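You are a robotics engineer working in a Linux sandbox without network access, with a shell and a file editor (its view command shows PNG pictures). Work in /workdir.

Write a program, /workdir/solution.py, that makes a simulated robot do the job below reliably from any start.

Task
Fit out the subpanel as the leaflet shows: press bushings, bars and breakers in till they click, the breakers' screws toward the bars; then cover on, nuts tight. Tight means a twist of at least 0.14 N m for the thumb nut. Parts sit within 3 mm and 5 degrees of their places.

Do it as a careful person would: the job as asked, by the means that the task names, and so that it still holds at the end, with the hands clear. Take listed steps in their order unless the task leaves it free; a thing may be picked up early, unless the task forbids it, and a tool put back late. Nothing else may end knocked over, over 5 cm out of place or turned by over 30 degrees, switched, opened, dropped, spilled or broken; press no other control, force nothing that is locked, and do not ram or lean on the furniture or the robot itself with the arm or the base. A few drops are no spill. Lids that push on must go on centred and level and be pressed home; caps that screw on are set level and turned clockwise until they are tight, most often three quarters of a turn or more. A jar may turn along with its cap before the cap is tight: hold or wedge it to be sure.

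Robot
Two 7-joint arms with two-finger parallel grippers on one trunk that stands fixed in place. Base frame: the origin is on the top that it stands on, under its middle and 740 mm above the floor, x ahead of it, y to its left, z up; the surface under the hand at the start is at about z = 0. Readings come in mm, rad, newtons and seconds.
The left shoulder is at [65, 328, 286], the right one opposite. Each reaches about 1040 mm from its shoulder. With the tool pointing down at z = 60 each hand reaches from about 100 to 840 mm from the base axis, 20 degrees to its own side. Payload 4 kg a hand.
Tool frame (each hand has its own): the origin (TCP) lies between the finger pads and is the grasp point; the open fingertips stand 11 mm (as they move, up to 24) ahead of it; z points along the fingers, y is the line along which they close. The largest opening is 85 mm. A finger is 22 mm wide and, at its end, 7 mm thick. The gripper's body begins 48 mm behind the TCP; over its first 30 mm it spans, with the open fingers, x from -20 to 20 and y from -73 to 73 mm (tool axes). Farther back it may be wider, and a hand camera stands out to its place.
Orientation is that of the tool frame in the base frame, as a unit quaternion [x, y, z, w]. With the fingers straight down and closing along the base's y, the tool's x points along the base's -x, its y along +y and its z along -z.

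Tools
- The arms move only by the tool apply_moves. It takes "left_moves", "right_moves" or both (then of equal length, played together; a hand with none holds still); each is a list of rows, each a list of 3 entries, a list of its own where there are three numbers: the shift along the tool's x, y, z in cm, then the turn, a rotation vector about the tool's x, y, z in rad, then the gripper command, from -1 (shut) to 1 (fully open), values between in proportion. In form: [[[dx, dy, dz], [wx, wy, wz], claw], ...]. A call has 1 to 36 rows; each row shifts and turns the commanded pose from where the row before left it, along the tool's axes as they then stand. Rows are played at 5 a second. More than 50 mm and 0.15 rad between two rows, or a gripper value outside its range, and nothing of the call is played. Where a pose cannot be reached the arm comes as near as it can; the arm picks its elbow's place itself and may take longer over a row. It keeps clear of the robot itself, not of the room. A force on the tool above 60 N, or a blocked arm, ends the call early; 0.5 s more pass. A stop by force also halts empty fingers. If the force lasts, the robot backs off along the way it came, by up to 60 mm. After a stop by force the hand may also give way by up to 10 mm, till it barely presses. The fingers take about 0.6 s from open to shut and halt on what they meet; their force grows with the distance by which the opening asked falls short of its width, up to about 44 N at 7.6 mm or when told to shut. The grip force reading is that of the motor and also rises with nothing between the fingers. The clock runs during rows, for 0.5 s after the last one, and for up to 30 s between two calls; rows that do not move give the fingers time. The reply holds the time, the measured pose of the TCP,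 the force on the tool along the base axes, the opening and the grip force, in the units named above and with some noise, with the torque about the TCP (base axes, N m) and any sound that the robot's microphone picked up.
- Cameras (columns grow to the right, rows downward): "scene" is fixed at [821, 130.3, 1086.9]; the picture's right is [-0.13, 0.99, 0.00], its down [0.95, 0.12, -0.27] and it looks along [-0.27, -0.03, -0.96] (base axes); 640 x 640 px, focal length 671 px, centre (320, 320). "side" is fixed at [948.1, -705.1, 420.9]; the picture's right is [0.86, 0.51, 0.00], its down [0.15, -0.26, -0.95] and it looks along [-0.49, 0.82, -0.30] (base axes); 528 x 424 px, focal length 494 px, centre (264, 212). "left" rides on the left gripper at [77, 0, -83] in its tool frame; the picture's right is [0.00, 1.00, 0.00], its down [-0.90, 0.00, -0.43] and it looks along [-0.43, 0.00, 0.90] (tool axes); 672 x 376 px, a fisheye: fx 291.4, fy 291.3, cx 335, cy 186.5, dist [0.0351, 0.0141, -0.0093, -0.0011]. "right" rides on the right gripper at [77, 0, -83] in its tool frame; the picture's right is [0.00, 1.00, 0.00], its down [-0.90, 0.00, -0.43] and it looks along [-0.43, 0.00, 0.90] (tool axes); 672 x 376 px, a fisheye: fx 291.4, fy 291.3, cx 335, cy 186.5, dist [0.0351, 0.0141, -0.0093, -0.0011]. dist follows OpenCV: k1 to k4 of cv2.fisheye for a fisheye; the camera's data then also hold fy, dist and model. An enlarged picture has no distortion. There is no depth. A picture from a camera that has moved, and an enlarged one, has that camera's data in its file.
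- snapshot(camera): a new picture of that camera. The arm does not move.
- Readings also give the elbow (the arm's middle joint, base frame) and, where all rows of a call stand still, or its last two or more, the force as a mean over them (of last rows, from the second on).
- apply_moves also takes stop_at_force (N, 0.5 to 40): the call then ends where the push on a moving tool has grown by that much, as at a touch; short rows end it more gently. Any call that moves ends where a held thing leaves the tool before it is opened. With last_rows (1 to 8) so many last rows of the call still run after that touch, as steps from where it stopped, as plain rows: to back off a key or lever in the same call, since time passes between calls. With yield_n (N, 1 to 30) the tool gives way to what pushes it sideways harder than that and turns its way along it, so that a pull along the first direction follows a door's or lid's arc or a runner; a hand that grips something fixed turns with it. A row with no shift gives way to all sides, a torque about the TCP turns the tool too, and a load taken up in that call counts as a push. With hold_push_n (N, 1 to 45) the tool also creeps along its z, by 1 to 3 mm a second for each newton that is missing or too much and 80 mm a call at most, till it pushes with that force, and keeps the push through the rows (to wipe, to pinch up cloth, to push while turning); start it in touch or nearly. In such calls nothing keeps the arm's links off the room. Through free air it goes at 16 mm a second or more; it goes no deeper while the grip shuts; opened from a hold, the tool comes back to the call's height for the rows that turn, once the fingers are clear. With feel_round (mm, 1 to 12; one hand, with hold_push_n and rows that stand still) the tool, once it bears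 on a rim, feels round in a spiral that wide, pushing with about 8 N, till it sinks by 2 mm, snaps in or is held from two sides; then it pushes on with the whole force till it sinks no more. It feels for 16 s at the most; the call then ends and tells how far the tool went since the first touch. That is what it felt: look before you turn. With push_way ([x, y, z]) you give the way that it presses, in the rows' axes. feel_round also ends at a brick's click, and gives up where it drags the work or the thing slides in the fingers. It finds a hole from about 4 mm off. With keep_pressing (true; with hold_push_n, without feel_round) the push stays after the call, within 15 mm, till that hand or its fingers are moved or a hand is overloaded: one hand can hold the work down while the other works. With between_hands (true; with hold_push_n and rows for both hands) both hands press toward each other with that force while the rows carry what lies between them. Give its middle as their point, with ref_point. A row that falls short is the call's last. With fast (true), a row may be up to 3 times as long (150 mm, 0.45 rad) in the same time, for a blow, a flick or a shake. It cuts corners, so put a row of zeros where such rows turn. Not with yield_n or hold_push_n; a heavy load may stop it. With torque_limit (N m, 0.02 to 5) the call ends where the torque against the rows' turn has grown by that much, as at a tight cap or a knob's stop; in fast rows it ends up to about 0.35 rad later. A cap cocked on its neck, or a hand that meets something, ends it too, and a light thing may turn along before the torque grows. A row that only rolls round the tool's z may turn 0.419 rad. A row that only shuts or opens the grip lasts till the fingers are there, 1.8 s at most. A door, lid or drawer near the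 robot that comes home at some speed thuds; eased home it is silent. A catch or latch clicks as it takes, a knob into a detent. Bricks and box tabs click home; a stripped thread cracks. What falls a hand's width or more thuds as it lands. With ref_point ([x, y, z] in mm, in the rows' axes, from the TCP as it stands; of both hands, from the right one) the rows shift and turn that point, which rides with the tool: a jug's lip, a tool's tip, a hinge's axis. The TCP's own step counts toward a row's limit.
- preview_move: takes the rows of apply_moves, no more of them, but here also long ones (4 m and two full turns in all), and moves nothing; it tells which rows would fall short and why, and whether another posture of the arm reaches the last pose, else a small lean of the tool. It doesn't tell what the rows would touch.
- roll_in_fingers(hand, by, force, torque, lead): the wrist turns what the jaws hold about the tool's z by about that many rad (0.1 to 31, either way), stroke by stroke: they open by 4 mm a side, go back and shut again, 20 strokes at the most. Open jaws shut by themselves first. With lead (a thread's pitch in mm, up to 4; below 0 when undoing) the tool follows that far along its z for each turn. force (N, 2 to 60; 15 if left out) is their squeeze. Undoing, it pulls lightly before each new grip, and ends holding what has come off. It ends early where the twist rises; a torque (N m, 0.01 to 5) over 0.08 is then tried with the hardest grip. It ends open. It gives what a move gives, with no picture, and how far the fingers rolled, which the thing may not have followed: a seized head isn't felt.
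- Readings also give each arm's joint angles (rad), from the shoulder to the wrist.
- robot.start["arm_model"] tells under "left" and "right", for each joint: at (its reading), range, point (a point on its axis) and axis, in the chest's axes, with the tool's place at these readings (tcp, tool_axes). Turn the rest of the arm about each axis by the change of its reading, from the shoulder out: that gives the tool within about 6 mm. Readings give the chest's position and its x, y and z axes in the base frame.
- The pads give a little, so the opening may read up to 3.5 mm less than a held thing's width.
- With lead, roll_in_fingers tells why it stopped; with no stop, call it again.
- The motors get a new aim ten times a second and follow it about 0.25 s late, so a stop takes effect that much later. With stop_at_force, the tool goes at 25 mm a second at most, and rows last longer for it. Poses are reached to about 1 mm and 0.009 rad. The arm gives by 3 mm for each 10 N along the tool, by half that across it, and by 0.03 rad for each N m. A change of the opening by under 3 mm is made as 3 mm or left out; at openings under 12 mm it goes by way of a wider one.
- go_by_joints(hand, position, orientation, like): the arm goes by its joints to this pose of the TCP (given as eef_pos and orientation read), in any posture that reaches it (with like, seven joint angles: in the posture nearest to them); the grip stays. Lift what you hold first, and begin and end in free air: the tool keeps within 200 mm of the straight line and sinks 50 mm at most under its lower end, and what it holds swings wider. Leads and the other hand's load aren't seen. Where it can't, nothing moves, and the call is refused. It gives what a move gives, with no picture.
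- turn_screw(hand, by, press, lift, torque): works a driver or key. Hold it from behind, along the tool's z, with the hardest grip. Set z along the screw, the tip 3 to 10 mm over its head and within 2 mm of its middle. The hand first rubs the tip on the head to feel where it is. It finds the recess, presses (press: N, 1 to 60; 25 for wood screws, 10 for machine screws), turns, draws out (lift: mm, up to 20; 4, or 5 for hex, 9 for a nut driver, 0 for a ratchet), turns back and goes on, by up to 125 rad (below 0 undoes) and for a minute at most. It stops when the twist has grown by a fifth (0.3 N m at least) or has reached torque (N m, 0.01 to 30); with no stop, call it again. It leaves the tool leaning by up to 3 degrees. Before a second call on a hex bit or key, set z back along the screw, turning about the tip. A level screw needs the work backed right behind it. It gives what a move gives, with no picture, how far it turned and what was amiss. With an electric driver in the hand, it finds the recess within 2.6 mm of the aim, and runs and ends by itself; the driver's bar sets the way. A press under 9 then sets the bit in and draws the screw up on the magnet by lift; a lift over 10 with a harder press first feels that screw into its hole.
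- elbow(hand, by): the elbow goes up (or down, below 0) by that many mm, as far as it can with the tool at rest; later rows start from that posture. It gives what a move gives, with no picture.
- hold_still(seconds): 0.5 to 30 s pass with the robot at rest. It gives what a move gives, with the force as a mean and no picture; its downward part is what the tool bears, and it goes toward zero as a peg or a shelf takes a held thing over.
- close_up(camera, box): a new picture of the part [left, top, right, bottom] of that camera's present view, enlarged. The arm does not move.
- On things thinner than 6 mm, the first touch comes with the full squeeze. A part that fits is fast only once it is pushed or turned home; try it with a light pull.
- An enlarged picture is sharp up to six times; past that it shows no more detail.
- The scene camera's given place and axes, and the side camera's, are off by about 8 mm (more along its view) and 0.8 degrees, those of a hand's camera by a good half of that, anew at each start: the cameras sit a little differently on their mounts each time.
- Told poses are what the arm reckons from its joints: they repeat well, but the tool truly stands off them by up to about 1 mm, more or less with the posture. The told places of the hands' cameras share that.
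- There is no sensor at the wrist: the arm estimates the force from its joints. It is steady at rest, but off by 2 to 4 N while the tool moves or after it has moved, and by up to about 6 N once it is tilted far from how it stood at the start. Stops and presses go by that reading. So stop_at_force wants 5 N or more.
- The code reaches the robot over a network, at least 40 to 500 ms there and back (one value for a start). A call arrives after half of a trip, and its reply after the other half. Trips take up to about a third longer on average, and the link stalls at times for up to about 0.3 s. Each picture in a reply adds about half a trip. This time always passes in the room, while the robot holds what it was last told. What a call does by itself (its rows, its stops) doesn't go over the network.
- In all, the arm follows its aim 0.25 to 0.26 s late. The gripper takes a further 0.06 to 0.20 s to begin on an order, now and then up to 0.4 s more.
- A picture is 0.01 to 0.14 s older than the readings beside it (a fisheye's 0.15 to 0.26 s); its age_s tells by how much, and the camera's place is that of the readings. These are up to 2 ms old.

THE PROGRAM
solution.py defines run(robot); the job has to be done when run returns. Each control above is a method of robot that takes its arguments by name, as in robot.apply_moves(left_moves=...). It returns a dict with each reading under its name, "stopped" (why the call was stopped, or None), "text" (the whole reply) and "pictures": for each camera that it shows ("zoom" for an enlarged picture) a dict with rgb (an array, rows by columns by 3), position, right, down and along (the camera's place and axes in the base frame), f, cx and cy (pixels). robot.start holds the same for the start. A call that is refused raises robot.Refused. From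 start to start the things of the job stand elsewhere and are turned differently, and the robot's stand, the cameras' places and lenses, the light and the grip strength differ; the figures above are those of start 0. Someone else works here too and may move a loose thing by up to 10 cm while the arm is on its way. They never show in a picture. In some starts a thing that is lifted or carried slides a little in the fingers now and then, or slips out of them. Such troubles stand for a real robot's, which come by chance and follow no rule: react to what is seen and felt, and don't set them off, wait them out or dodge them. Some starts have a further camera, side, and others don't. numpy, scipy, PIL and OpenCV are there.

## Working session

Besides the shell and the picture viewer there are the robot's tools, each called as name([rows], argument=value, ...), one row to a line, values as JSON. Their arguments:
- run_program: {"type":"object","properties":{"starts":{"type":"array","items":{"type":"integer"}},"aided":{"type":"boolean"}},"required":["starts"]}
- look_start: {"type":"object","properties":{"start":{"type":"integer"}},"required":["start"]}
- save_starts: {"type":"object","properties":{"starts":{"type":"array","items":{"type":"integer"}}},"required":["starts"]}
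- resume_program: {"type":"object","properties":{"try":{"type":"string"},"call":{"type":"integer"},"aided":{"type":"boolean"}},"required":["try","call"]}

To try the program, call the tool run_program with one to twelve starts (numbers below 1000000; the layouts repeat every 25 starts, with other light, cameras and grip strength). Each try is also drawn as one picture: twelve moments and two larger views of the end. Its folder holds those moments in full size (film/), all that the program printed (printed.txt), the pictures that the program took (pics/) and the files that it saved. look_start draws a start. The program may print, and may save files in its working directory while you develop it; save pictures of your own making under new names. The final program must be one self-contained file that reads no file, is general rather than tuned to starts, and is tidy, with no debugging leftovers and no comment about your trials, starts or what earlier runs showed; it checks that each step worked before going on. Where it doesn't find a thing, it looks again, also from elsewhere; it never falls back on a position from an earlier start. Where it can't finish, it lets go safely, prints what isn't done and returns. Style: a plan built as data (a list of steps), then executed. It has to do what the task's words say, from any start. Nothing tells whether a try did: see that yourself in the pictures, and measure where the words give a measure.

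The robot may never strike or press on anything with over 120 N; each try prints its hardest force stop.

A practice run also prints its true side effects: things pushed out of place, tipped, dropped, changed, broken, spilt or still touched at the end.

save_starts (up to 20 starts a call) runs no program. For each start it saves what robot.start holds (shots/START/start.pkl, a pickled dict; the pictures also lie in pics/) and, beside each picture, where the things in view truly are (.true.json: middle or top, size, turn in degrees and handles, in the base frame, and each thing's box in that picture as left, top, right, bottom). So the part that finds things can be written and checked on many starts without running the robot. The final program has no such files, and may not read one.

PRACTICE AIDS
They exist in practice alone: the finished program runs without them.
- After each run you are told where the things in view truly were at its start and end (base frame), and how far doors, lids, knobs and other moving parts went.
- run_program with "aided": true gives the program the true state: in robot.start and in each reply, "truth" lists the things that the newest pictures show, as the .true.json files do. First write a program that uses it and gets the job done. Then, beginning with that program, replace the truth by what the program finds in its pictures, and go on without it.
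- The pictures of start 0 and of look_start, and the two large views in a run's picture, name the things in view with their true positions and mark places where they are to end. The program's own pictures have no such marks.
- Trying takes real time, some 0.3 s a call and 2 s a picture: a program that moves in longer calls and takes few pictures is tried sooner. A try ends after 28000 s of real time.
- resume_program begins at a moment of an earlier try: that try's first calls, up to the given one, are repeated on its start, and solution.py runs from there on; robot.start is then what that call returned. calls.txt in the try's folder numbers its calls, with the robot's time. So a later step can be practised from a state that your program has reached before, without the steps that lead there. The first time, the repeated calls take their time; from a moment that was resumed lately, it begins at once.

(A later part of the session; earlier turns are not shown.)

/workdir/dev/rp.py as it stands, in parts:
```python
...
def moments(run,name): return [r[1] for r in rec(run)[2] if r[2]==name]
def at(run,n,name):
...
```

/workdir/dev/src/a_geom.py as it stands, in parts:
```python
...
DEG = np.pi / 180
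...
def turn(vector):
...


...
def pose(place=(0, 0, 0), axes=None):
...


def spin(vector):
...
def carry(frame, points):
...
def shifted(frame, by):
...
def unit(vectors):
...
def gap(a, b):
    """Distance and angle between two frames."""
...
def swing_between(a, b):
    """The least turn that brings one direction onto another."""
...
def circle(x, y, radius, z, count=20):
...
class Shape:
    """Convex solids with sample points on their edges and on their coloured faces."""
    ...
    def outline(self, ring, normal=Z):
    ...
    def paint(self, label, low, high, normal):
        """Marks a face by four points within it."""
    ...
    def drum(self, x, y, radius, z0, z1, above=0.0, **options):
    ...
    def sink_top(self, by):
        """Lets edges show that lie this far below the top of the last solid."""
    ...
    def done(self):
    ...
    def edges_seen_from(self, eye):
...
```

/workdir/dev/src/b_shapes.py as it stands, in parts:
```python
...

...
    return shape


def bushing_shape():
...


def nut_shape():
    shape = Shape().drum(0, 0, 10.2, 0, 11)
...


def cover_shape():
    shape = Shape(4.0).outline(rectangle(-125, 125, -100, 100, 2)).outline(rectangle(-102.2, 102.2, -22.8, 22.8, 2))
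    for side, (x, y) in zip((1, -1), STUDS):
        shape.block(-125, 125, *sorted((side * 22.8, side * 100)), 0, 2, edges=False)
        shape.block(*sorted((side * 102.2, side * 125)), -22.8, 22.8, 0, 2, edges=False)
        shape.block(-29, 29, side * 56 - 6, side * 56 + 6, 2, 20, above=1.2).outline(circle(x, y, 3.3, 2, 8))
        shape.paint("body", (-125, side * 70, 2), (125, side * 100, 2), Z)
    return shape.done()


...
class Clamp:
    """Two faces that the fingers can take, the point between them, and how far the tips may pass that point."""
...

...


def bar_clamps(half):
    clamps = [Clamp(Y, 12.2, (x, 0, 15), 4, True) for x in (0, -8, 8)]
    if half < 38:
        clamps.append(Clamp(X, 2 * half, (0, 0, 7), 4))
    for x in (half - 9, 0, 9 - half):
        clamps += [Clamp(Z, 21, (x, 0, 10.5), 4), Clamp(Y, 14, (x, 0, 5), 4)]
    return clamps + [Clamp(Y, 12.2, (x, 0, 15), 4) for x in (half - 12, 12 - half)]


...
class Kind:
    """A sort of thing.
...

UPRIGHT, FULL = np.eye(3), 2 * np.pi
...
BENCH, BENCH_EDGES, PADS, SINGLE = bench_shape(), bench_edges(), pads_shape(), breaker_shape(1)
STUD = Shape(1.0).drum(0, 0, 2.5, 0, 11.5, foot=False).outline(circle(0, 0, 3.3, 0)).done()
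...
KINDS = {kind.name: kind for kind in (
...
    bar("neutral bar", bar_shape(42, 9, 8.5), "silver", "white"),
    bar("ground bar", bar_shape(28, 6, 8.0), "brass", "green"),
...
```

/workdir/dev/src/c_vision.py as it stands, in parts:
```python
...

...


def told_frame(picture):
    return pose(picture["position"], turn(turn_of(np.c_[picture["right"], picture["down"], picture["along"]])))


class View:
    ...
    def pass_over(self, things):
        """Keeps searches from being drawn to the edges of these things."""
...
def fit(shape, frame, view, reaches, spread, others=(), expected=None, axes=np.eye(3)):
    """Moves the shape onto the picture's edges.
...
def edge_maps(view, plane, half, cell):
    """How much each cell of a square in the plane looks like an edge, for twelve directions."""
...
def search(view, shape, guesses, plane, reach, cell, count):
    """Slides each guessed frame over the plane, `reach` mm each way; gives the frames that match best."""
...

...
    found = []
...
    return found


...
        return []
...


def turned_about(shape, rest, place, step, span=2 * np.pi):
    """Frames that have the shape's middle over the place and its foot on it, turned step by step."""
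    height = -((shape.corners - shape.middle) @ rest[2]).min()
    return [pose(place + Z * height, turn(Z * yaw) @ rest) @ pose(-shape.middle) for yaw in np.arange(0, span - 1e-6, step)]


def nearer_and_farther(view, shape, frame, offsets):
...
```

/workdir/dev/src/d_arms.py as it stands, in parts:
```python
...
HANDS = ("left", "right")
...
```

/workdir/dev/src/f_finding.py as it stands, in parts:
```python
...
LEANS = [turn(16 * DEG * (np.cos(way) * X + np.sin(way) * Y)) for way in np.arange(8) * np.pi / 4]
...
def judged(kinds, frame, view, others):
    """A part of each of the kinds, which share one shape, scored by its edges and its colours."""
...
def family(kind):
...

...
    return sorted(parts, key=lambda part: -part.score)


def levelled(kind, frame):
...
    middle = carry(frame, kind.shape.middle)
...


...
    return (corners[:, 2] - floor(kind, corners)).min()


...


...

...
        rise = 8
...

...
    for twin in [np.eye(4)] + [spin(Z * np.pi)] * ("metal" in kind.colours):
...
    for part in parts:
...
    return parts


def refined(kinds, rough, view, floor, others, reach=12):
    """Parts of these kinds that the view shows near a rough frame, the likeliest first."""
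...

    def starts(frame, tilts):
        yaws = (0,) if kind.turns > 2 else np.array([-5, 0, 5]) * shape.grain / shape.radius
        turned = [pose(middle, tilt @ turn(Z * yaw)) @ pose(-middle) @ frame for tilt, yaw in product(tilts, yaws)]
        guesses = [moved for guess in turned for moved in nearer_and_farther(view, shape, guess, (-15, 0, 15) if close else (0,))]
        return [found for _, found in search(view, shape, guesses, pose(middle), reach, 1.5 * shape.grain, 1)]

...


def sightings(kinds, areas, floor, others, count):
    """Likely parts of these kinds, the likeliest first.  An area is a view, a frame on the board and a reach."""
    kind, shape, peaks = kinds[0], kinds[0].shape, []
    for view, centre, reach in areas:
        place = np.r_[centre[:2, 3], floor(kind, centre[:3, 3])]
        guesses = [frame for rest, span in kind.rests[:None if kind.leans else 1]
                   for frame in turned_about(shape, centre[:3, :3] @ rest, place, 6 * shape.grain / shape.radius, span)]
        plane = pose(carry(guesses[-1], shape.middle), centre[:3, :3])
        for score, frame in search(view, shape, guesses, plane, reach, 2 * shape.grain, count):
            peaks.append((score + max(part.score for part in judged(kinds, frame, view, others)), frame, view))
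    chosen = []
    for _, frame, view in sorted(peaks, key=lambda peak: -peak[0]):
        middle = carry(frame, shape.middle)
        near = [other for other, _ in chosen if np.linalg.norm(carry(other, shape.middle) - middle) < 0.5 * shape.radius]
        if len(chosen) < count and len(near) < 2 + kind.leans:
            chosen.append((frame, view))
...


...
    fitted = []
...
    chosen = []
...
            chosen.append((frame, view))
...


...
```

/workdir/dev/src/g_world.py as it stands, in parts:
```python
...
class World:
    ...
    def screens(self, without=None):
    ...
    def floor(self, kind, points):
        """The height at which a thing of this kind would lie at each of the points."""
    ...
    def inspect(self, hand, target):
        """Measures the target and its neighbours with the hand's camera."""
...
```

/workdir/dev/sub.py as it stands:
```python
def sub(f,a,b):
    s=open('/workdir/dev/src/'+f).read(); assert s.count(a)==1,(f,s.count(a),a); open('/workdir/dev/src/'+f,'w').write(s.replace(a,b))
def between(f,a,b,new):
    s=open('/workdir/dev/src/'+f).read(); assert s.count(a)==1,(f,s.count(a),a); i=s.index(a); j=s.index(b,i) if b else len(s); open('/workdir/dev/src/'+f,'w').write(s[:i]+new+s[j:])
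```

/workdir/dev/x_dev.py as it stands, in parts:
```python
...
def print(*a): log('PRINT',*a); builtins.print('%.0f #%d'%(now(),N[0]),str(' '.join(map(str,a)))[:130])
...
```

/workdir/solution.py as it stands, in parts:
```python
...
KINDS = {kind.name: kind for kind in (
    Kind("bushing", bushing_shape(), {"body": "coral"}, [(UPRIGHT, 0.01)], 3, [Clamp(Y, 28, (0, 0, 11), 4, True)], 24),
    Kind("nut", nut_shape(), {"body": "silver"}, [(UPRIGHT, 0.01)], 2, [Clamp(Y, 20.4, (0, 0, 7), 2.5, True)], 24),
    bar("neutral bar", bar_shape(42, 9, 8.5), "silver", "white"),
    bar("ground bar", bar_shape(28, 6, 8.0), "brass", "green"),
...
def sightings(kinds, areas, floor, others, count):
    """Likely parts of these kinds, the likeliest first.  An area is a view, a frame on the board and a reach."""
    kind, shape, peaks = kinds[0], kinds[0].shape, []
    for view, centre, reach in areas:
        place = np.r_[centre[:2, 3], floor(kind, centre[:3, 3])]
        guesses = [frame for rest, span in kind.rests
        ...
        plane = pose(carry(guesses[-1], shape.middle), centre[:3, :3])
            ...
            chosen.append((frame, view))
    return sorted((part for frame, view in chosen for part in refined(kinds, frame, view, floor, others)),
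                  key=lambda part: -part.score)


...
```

```bash
cd /workdir/dev; cat > e1.py <<'E'
from sub import *
between('f_finding.py','def refined(','def sightings(','''def polished(kinds, frame, view, floor, others, lean):
    """Parts of these kinds, fitted from the frame on; `lean` tells how freely they may tilt."""
    kind, shape, close = kinds[0], kinds[0].shape, view.camera in HANDS

    def fitted(start, reaches):
        rise = 8
        if not close or clearance(kind, start, floor) < 4:
            start, rise = grounded(kind, start, view, floor), 0.3
        return fit(shape, start, view, np.multiply(reaches, shape.grain), (10, 10, rise, lean, lean, 0.2), others)

    frame, parts = fitted(fitted(frame, (4, 4, 3)), (3, 3, 2)), []
    for twin in [np.eye(4)] + [spin(Z * np.pi)] * ("metal" in kind.colours):
        parts += judged(kinds, fitted(frame @ twin, (2.5, 2, 1.5, 1.2)), view, others)
    for part in parts:
        part.score *= (1 - lean * (0.25 if close else 0.7)) * (0.85 if clearance(kind, part.frame, floor) > 4 else 1)
    return parts


def refined(kinds, rough, view, floor, others, reach=12):
    """Parts of these kinds that the view shows near a rough frame, the likeliest first."""
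    kind, shape, close = kinds[0], kinds[0].shape, view.camera in HANDS
    middle, level = carry(rough, shape.middle), levelled(kind, rough)

    def starts(frame, tilts):
        yaws = (0,) if kind.turns > 2 else np.array([-5, 0, 5]) * shape.grain / shape.radius
        turned = [pose(middle, tilt @ turn(Z * yaw)) @ pose(-middle) @ frame for tilt, yaw in product(tilts, yaws)]
        guesses = [moved for guess in turned for moved in nearer_and_farther(view, shape, guess, (-15, 0, 15) if close else (0,))]
        return [found for _, found in search(view, shape, guesses, pose(middle), reach, 1.5 * shape.grain, 1)]

    trials = [(frame, 0.002) for frame in starts(level, [UPRIGHT]) + [level] * close]
    if kind.leans or gap(level, rough)[1] > 0.05:
        trials += [(frame, 0.15) for frame in starts(level, LEANS) + starts(rough, [UPRIGHT]) + [rough] * close]
    return ranked(part for frame, lean in trials for part in polished(kinds, frame, view, floor, others, lean))


''')
between('f_finding.py','def levelled(','def polished(','''def ranked(parts):
    return sorted(parts, key=lambda part: -part.score)


def levelled(kind, frame):
    """The frame tipped into the nearest of the kind's rests."""
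    up = max((frame[:3, :3] @ rest[2] for rest, _ in kind.rests), key=lambda way: way[2])
    if kind.turns > 2 and abs(frame[2, 2]) < 0.7:
        up = unit(Z - frame[:3, 2] * frame[2, 2])
    middle = carry(frame, kind.shape.middle)
    return pose(middle, turn(swing_between(up, Z))) @ pose(-middle) @ frame


def clearance(kind, frame, floor):
    corners = carry(frame, kind.shape.corners)
    return (corners[:, 2] - floor(kind, corners)).min()


def grounded(kind, frame, view, floor):
    """The frame, slid along the line of sight until the thing rests on the floor."""
    sight = unit(carry(frame, kind.shape.middle) - view.frame[:3, 3])
    return shifted(frame, sight * clearance(kind, frame, floor) / -sight[2])


''')
sub('f_finding.py','for rest, span in kind.rests\n','for rest, span in kind.rests[:None if kind.leans else 1]\n')
sub('f_finding.py','''    return sorted((part for frame, view in chosen for part in refined(kinds, frame, view, floor, others)),
                  key=lambda part: -part.score)
''','''    return ranked(part for frame, view in chosen for part in refined(kinds, frame, view, floor, others))


def tumbled(kinds, windows, floor, others, count):
    """Parts of these kinds that lie in any way at all, the likeliest first.  A window is a view and a point."""
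    kind, shape = kinds[0], kinds[0].shape
    peaks = [(score, frame, view) for view, centre in windows for score, frame in search_all_ways(view, shape, kind.turns > 2, centre)]
    fitted = []
    for _, frame, view in sorted(peaks, key=lambda peak: -peak[0])[:12 * count]:
        spread = (10, 10, 8 if view.camera in HANDS else 1, 0.2, 0.2, 0.2)
        frame = fit(shape, frame, view, np.multiply((0.14, 0.1, 0.07), shape.radius), spread, others)
        fitted.append((max(part.score for part in judged(kinds, frame, view, others)), frame, view))
    chosen = []
    for _, frame, view in sorted(fitted, key=lambda each: -each[0]):
        if len(chosen) < count and all(gap(frame, other)[0] > 8 or gap(frame, other)[1] > 0.25 for other, _ in chosen):
            chosen.append((frame, view))
    starts = [(start, view) for frame, view in chosen
              for start in [grounded(kind, frame, view, floor)] + [frame] * (view.camera in HANDS)]
    return ranked(part for frame, view in starts for part in polished(kinds, frame, view, floor, others, 0.15))
''')
sub('c_vision.py','def turned_about(','''@lru_cache(8)
def aspects(shape, is_round, distance):
    """How the shape's edges look from every side: the turn that shows that side, and the samples as complex numbers."""
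    count = 16 if is_round else 340
    heights = np.cos((np.arange(count) + 0.5) * np.pi / count) if is_round else (np.arange(count) + 0.5) * 2 / count - 1
    found = []
    for number, height in enumerate(heights):
        way = turn(Z * 2.4 * number) @ [np.sqrt(1 - height ** 2), 0, height]
        axes, index = turn(swing_between(way, Z)), shape.edges_seen_from(shape.middle + distance * way)
        index = index[::len(index) // 80 + 1]
        ends = [(shape.points[index] + step * shape.tangents[index] - shape.middle) @ axes.T for step in (0, 1)]
        spots, ahead = (each[:, :2] @ [1, 1j] / (1 - each[:, 2] / distance) for each in ends)
        found.append((axes, spots, ahead - spots))
    return found


def search_all_ways(view, shape, is_round, centre):
    """Tries every orientation within WINDOW of the centre; gives scores and frames."""
    eye, cell, margin = view.frame[:3, 3], shape.radius / 16, 21
    half, rolls = int(WINDOW / cell) + 2, np.exp(2j * np.pi * np.arange(32) / 32)[:, None]
    plane = pose(centre, turn(swing_between(Z, unit(eye - centre))))
    maps, side, peaks = np.array(edge_maps(view, plane, half + margin, cell), np.uint8), 2 * half + 1, []
    if maps.max(0)[margin // 2:-margin // 2, margin // 2:-margin // 2].sum() < 4000:
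        return []
    patches = np.lib.stride_tricks.sliding_window_view(maps, (side, side), (1, 2))
    for axes, spots, ways in aspects(shape, is_round, round(np.linalg.norm(eye - centre) / 50) * 50):
        x, y = (np.clip(np.round(each / cell).astype(int) + margin, 0, 2 * margin) for each in ((spots * rolls).real, (spots * rolls).imag))
        scores = patches[np.round(np.angle(ways * rolls) * 12 / np.pi).astype(int) % 12, y, x].sum(1, dtype=np.uint16)
        best = scores.reshape(len(rolls), -1).max(1)
        for roll in np.argsort(best)[-8 if is_round else -2:]:
            row, column = np.unravel_index(scores[roll].argmax(), (side, side))
            place = carry(plane, np.array([column - half, row - half, 0]) * cell)
            facing = turn(swing_between(plane[:3, 2], unit(eye - place))) @ plane[:3, :3] @ turn(Z * np.angle(rolls[roll, 0]))
            peaks.append((best[roll] / 100 / (len(spots) + 8), pose(place, facing @ axes) @ pose(-shape.middle)))
    return sorted(peaks, key=lambda peak: -peak[0])[:60]


def turned_about(''')
sub('c_vision.py','def told_frame(','''WINDOW = 45.0


def told_frame(''')
between('b_shapes.py','def bushing_shape','def cover_shape','''def painted_round(shape, radius, z0, z1):
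    for way in (X, Y, -X, -Y):
        across = 0.4 * radius * np.cross(way, Z)
        shape.paint("body", radius * way - across + z0 * Z, radius * way + across + z1 * Z, way)
    return shape


def bushing_shape():
    shape = Shape().drum(0, 0, 10.6, 0, 5.8).drum(0, 0, 14.2, 5.8, 16, above=0.6).sink_top(1.6)
    shape.outline(circle(0, 0, 8.6, 16)).outline(circle(0, 0, 7, 14.4)).outline(circle(0, 0, 7, 0), -Z)
    shape.paint("body", (-15.4, -15.4, 16), (15.4, 15.4, 16), Z).paint("body", (-12.4, -12.4, 0), (12.4, 12.4, 0), -Z)
    return painted_round(shape, 14.3, 6, 16).done()


def nut_shape():
    shape = Shape().drum(0, 0, 10.2, 0, 11)
    for z, way in ((11, Z), (0, -Z)):
        shape.outline(circle(0, 0, 3.7, z, 10), way).paint("body", (-10, -10, z), (10, 10, z), way)
    return painted_round(shape, 10.3, 0, 11).done()


''')
sub('b_shapes.py','def bar_clamps(','''def round_clamps(width, middle, depth, height):
    clamps = [Clamp(axis, width, (0, 0, middle), depth, True) for axis in (X, Y)]
    return clamps + [Clamp(Z, height, (0, 0, height / 2), depth)]


def bar_clamps(''')
sub('b_shapes.py','''    Kind("bushing", bushing_shape(), {"body": "coral"}, [(UPRIGHT, 0.01)], 3, [Clamp(Y, 28, (0, 0, 11), 4, True)], 24),
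    Kind("nut", nut_shape(), {"body": "silver"}, [(UPRIGHT, 0.01)], 2, [Clamp(Y, 20.4, (0, 0, 7), 2.5, True)], 24),
''','''    Kind("bushing", bushing_shape(), {"body": "coral"}, ROUND_RESTS, 3,
         round_clamps(28, 11, 4, 16) + [Clamp(Y, 21, (0, 0, 2), 3)], 24),
    Kind("nut", nut_shape(), {"body": "silver"}, ROUND_RESTS, 2, round_clamps(20.4, 7, 2.5, 11), 24),
''')
sub('b_shapes.py','''UPRIGHT, FULL = np.eye(3), 2 * np.pi
''','''UPRIGHT, FULL = np.eye(3), 2 * np.pi
ROUND_RESTS = [(UPRIGHT, 0.01), (turn(X * np.pi), 0.01)] + [(turn(way * np.pi / 2), FULL) for way in (X, Y, -X, -Y)]
''')
E
python e1.py; cat > t32.py <<'E'
from rp import *
import random
random.seed(int(sys.argv[1])); ims=[]; runs=[os.path.basename(p) for p in sorted(glob.glob('../runs/021_start*'))]
todo=[(r,n) for r in runs for n in moments(r,'inspect')]; random.shuffle(todo)
for run,n in todo[:22]:
    j=at(run,n,'inspect'); h,p=j.args
    try: j.world.inspect(h,p)
    except Trouble: continue
    v=j.views[0]; W=j.world; t=time.time(); c=p.middle+np.array([random.uniform(-25,25),random.uniform(-25,25),0]); c[2]=W.floor(p.kind,c)+0.45*min(50,p.kind.shape.radius)
    v.pass_over(W.screens(p)[1:]); F=tumbled(family(p.kind),[(v,c)],W.floor,W.screens(p),10)
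    def off(q): 
        d=min(gap(q.frame@s,p.frame)[1] for s in p.kind.symmetries); return np.linalg.norm(q.middle-p.middle),d/DEG
    wrong=[q.score for q in F if off(q)[0]>6 or off(q)[1]>15]
    print(run[9:],p.kind.name[:7],'%.2f'%p.score,'->',F and '%s %.2f off %.1f %.0f'%(F[0].kind is p.kind,F[0].score,*off(F[0])),'wrong %.2f'%max(wrong+[0]),'%.1fs'%(time.time()-t))
E
export OMP_NUM_THREADS=1; python t32.py 1 > o1.txt 2>&1 & python t32.py 2; wait; cat o1.txt
```

```text
3 nut 0.59 -> True 0.77 off 5.9 138 wrong 0.77 1.3s
8 ground  0.89 -> True 0.83 off 2.4 3 wrong 0.64 3.4s
3 20 A br 0.70 -> True 0.61 off 2.1 3 wrong 0.39 4.4s
20 15 A br 0.54 -> True 0.53 off 0.2 1 wrong 0.42 4.3s
10 20 A br 0.58 -> True 0.58 off 0.1 0 wrong 0.55 3.7s
8 30 A br 0.67 -> True 0.49 off 42.2 174 wrong 0.49 3.9s
19 ground  0.68 -> True 0.87 off 1.8 19 wrong 0.87 3.0s
3 nut 0.54 -> True 0.83 off 5.8 42 wrong 0.83 1.5s
15 bushing 0.72 -> True 0.72 off 0.3 5 wrong 0.66 2.2s
11 neutral 0.81 -> True 0.79 off 0.6 2 wrong 0.64 3.5s
11 30 A br 0.76 -> True 0.74 off 0.4 1 wrong 0.68 4.8s
3 nut 0.51 -> True 0.83 off 5.5 41 wrong 0.83 1.2s
3 nut 0.59 -> True 0.80 off 5.9 42 wrong 0.80 1.2s
11 nut 0.56 -> True 0.56 off 0.4 178 wrong 0.56 1.1s
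11 bushing 0.79 -> True 0.87 off 0.0 5 wrong 0.64 1.8s
21 20 A br 0.62 -> True 0.56 off 1.6 3 wrong 0.47 4.0s
19 60 A br 0.66 -> True 0.58 off 0.8 1 wrong 0.41 4.0s
11 15 A br 0.63 -> True 0.62 off 0.6 1 wrong 0.47 3.6s
11 bushing 0.72 -> True 0.81 off 0.3 2 wrong 0.56 1.7s
21 60 A br 0.68 -> True 0.63 off 0.6 1 wrong 0.40 4.9s
10 60 A br 0.74 -> True 0.72 off 0.3 0 wrong 0.53 4.1s
10 ground  0.86 -> True 0.83 off 0.0 1 wrong 0.65 3.0s
3 neutral 0.85 -> True 0.28 off 25.1 96 wrong 0.28 4.0s
2 60 A br 0.68 -> True 0.48 off 8.0 23 wrong 0.48 3.6s
3 cover 0.83 -> True 0.54 off 128.2 140 wrong 0.54 1.4s
3 nut 0.59 -> True 0.82 off 5.6 139 wrong 0.82 0.9s
21 30 A br 0.75 -> True 0.28 off 36.0 76 wrong 0.28 3.4s
10 30 A br 0.74 -> True 0.50 off 41.8 153 wrong 0.50 3.3s
3 nut 0.59 -> True 0.80 off 5.9 42 wrong 0.80 1.3s
20 bushing 0.87 -> True 0.84 off 0.3 1 wrong 0.64 1.9s
2 20 A br 0.71 -> True 0.71 off 0.5 1 wrong 0.47 3.8s
11 bushing 0.79 -> True 0.87 off 0.0 6 wrong 0.64 2.2s
21 60 A br 0.68 -> True 0.68 off 0.1 0 wrong 0.38 4.9s
18 cover 0.81 -> True 0.71 off 53.7 147 wrong 0.71 1.4s
8 nut 0.69 -> True 0.67 off 0.1 179 wrong 0.67 1.2s
3 bushing 0.87 -> True 0.84 off 0.1 6 wrong 0.63 1.9s
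3 15 A br 0.67 -> True 0.67 off 0.4 1 wrong 0.52 3.9s
9 bushing 0.53 -> True 0.53 off 0.2 4 wrong 0.00 2.0s
20 bushing 0.83 -> True 0.84 off 0.2 5 wrong 0.00 1.9s
3 nut 0.54 -> True 0.83 off 5.8 42 wrong 0.83 1.4s
19 bushing 0.80 -> True 0.87 off 0.1 4 wrong 0.66 1.9s
20 20 A br 0.67 -> True 0.45 off 48.1 89 wrong 0.45 3.8s
21 20 A br 0.62 -> True 0.54 off 2.2 3 wrong 0.28 4.5s
10 20 A br 0.58 -> True 0.58 off 0.1 0 wrong 0.55 3.8s
```

```bash
cd /workdir/dev; wc -l src/*.py; ls
```

```text
   237 src/a_geom.py
   236 src/b_shapes.py
   265 src/c_vision.py
   247 src/d_arms.py
    58 src/e_cameras.py
   198 src/f_finding.py
   149 src/g_world.py
   240 src/h_planning.py
   402 src/i_job.py
  2032 total
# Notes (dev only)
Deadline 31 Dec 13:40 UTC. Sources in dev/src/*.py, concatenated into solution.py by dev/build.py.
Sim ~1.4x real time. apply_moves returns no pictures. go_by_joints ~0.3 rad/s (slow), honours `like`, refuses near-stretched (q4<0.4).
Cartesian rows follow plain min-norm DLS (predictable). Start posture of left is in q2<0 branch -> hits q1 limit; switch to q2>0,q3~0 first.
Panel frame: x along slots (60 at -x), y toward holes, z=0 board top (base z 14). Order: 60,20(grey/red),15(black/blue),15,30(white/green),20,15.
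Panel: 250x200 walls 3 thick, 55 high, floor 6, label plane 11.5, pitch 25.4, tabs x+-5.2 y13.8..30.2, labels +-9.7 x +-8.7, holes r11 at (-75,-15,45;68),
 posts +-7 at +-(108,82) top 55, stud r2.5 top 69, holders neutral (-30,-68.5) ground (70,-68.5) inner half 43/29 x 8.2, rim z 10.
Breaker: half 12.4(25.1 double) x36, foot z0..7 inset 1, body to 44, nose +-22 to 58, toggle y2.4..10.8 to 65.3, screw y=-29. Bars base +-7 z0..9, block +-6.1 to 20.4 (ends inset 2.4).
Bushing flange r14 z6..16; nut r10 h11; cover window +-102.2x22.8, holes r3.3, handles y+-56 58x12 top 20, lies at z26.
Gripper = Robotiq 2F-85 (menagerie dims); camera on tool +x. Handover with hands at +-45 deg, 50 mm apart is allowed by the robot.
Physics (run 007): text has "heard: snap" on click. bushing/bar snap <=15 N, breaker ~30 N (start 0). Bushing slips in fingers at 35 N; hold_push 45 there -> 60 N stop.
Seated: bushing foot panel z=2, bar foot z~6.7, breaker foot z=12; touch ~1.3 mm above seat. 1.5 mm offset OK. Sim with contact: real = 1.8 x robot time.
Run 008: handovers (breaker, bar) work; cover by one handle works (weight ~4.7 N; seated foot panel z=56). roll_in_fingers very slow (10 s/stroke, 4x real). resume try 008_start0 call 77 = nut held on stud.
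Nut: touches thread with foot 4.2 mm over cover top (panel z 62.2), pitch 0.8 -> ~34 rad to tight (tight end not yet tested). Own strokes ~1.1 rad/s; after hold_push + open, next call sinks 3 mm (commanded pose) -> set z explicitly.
run_program runs starts in PARALLEL (>=4). Reply costs ~1.1k tokens/start + printed tail -> log to file, print little.
a.png
b.png
base.py
boxfit.pkl
brief.sh
build.py
c.png
cal0.py
cal1.py
cat.py
d5.pkl
d6.pkl
e1.py
fake.py
fbox.py
fitdims.py
fparts.py
fparts2.py
g.py
inhand.pkl
kin0.py
lib.py
m0.png
m1.pkl
m12.png
m18.png
m24.png
m6.png
mont.py
o1.txt
o2.txt
prep.py
prof.py
r10.sh
rect.py
rf.sh
rp.py
show.py
src
sub.py
t1.py
t10.py
t11.py
t12.py
t13.py
t14.py
t15.py
t16.py
t17.py
t18.py
t19.py
t2.py
t20.py
t21.py
t22.py
t23.py
t24.py
t25.py
t26.py
t27.py
t28.py
t29.py
t3.py
t30.py
t31.py
t32.py
t4.py
t5.py
t6.py
t7.py
t8.py
t9.py
t_gxz.png
t_gy10.png
t_gy25.png
t_gy47.png
t_gy85.png
touch.pkl
tr.py
v0.pkl
x1.py
x2.py
x3.py
x4.py
x5.py
x6.py
x_common.py
x_cut.py
x_dev.py
```

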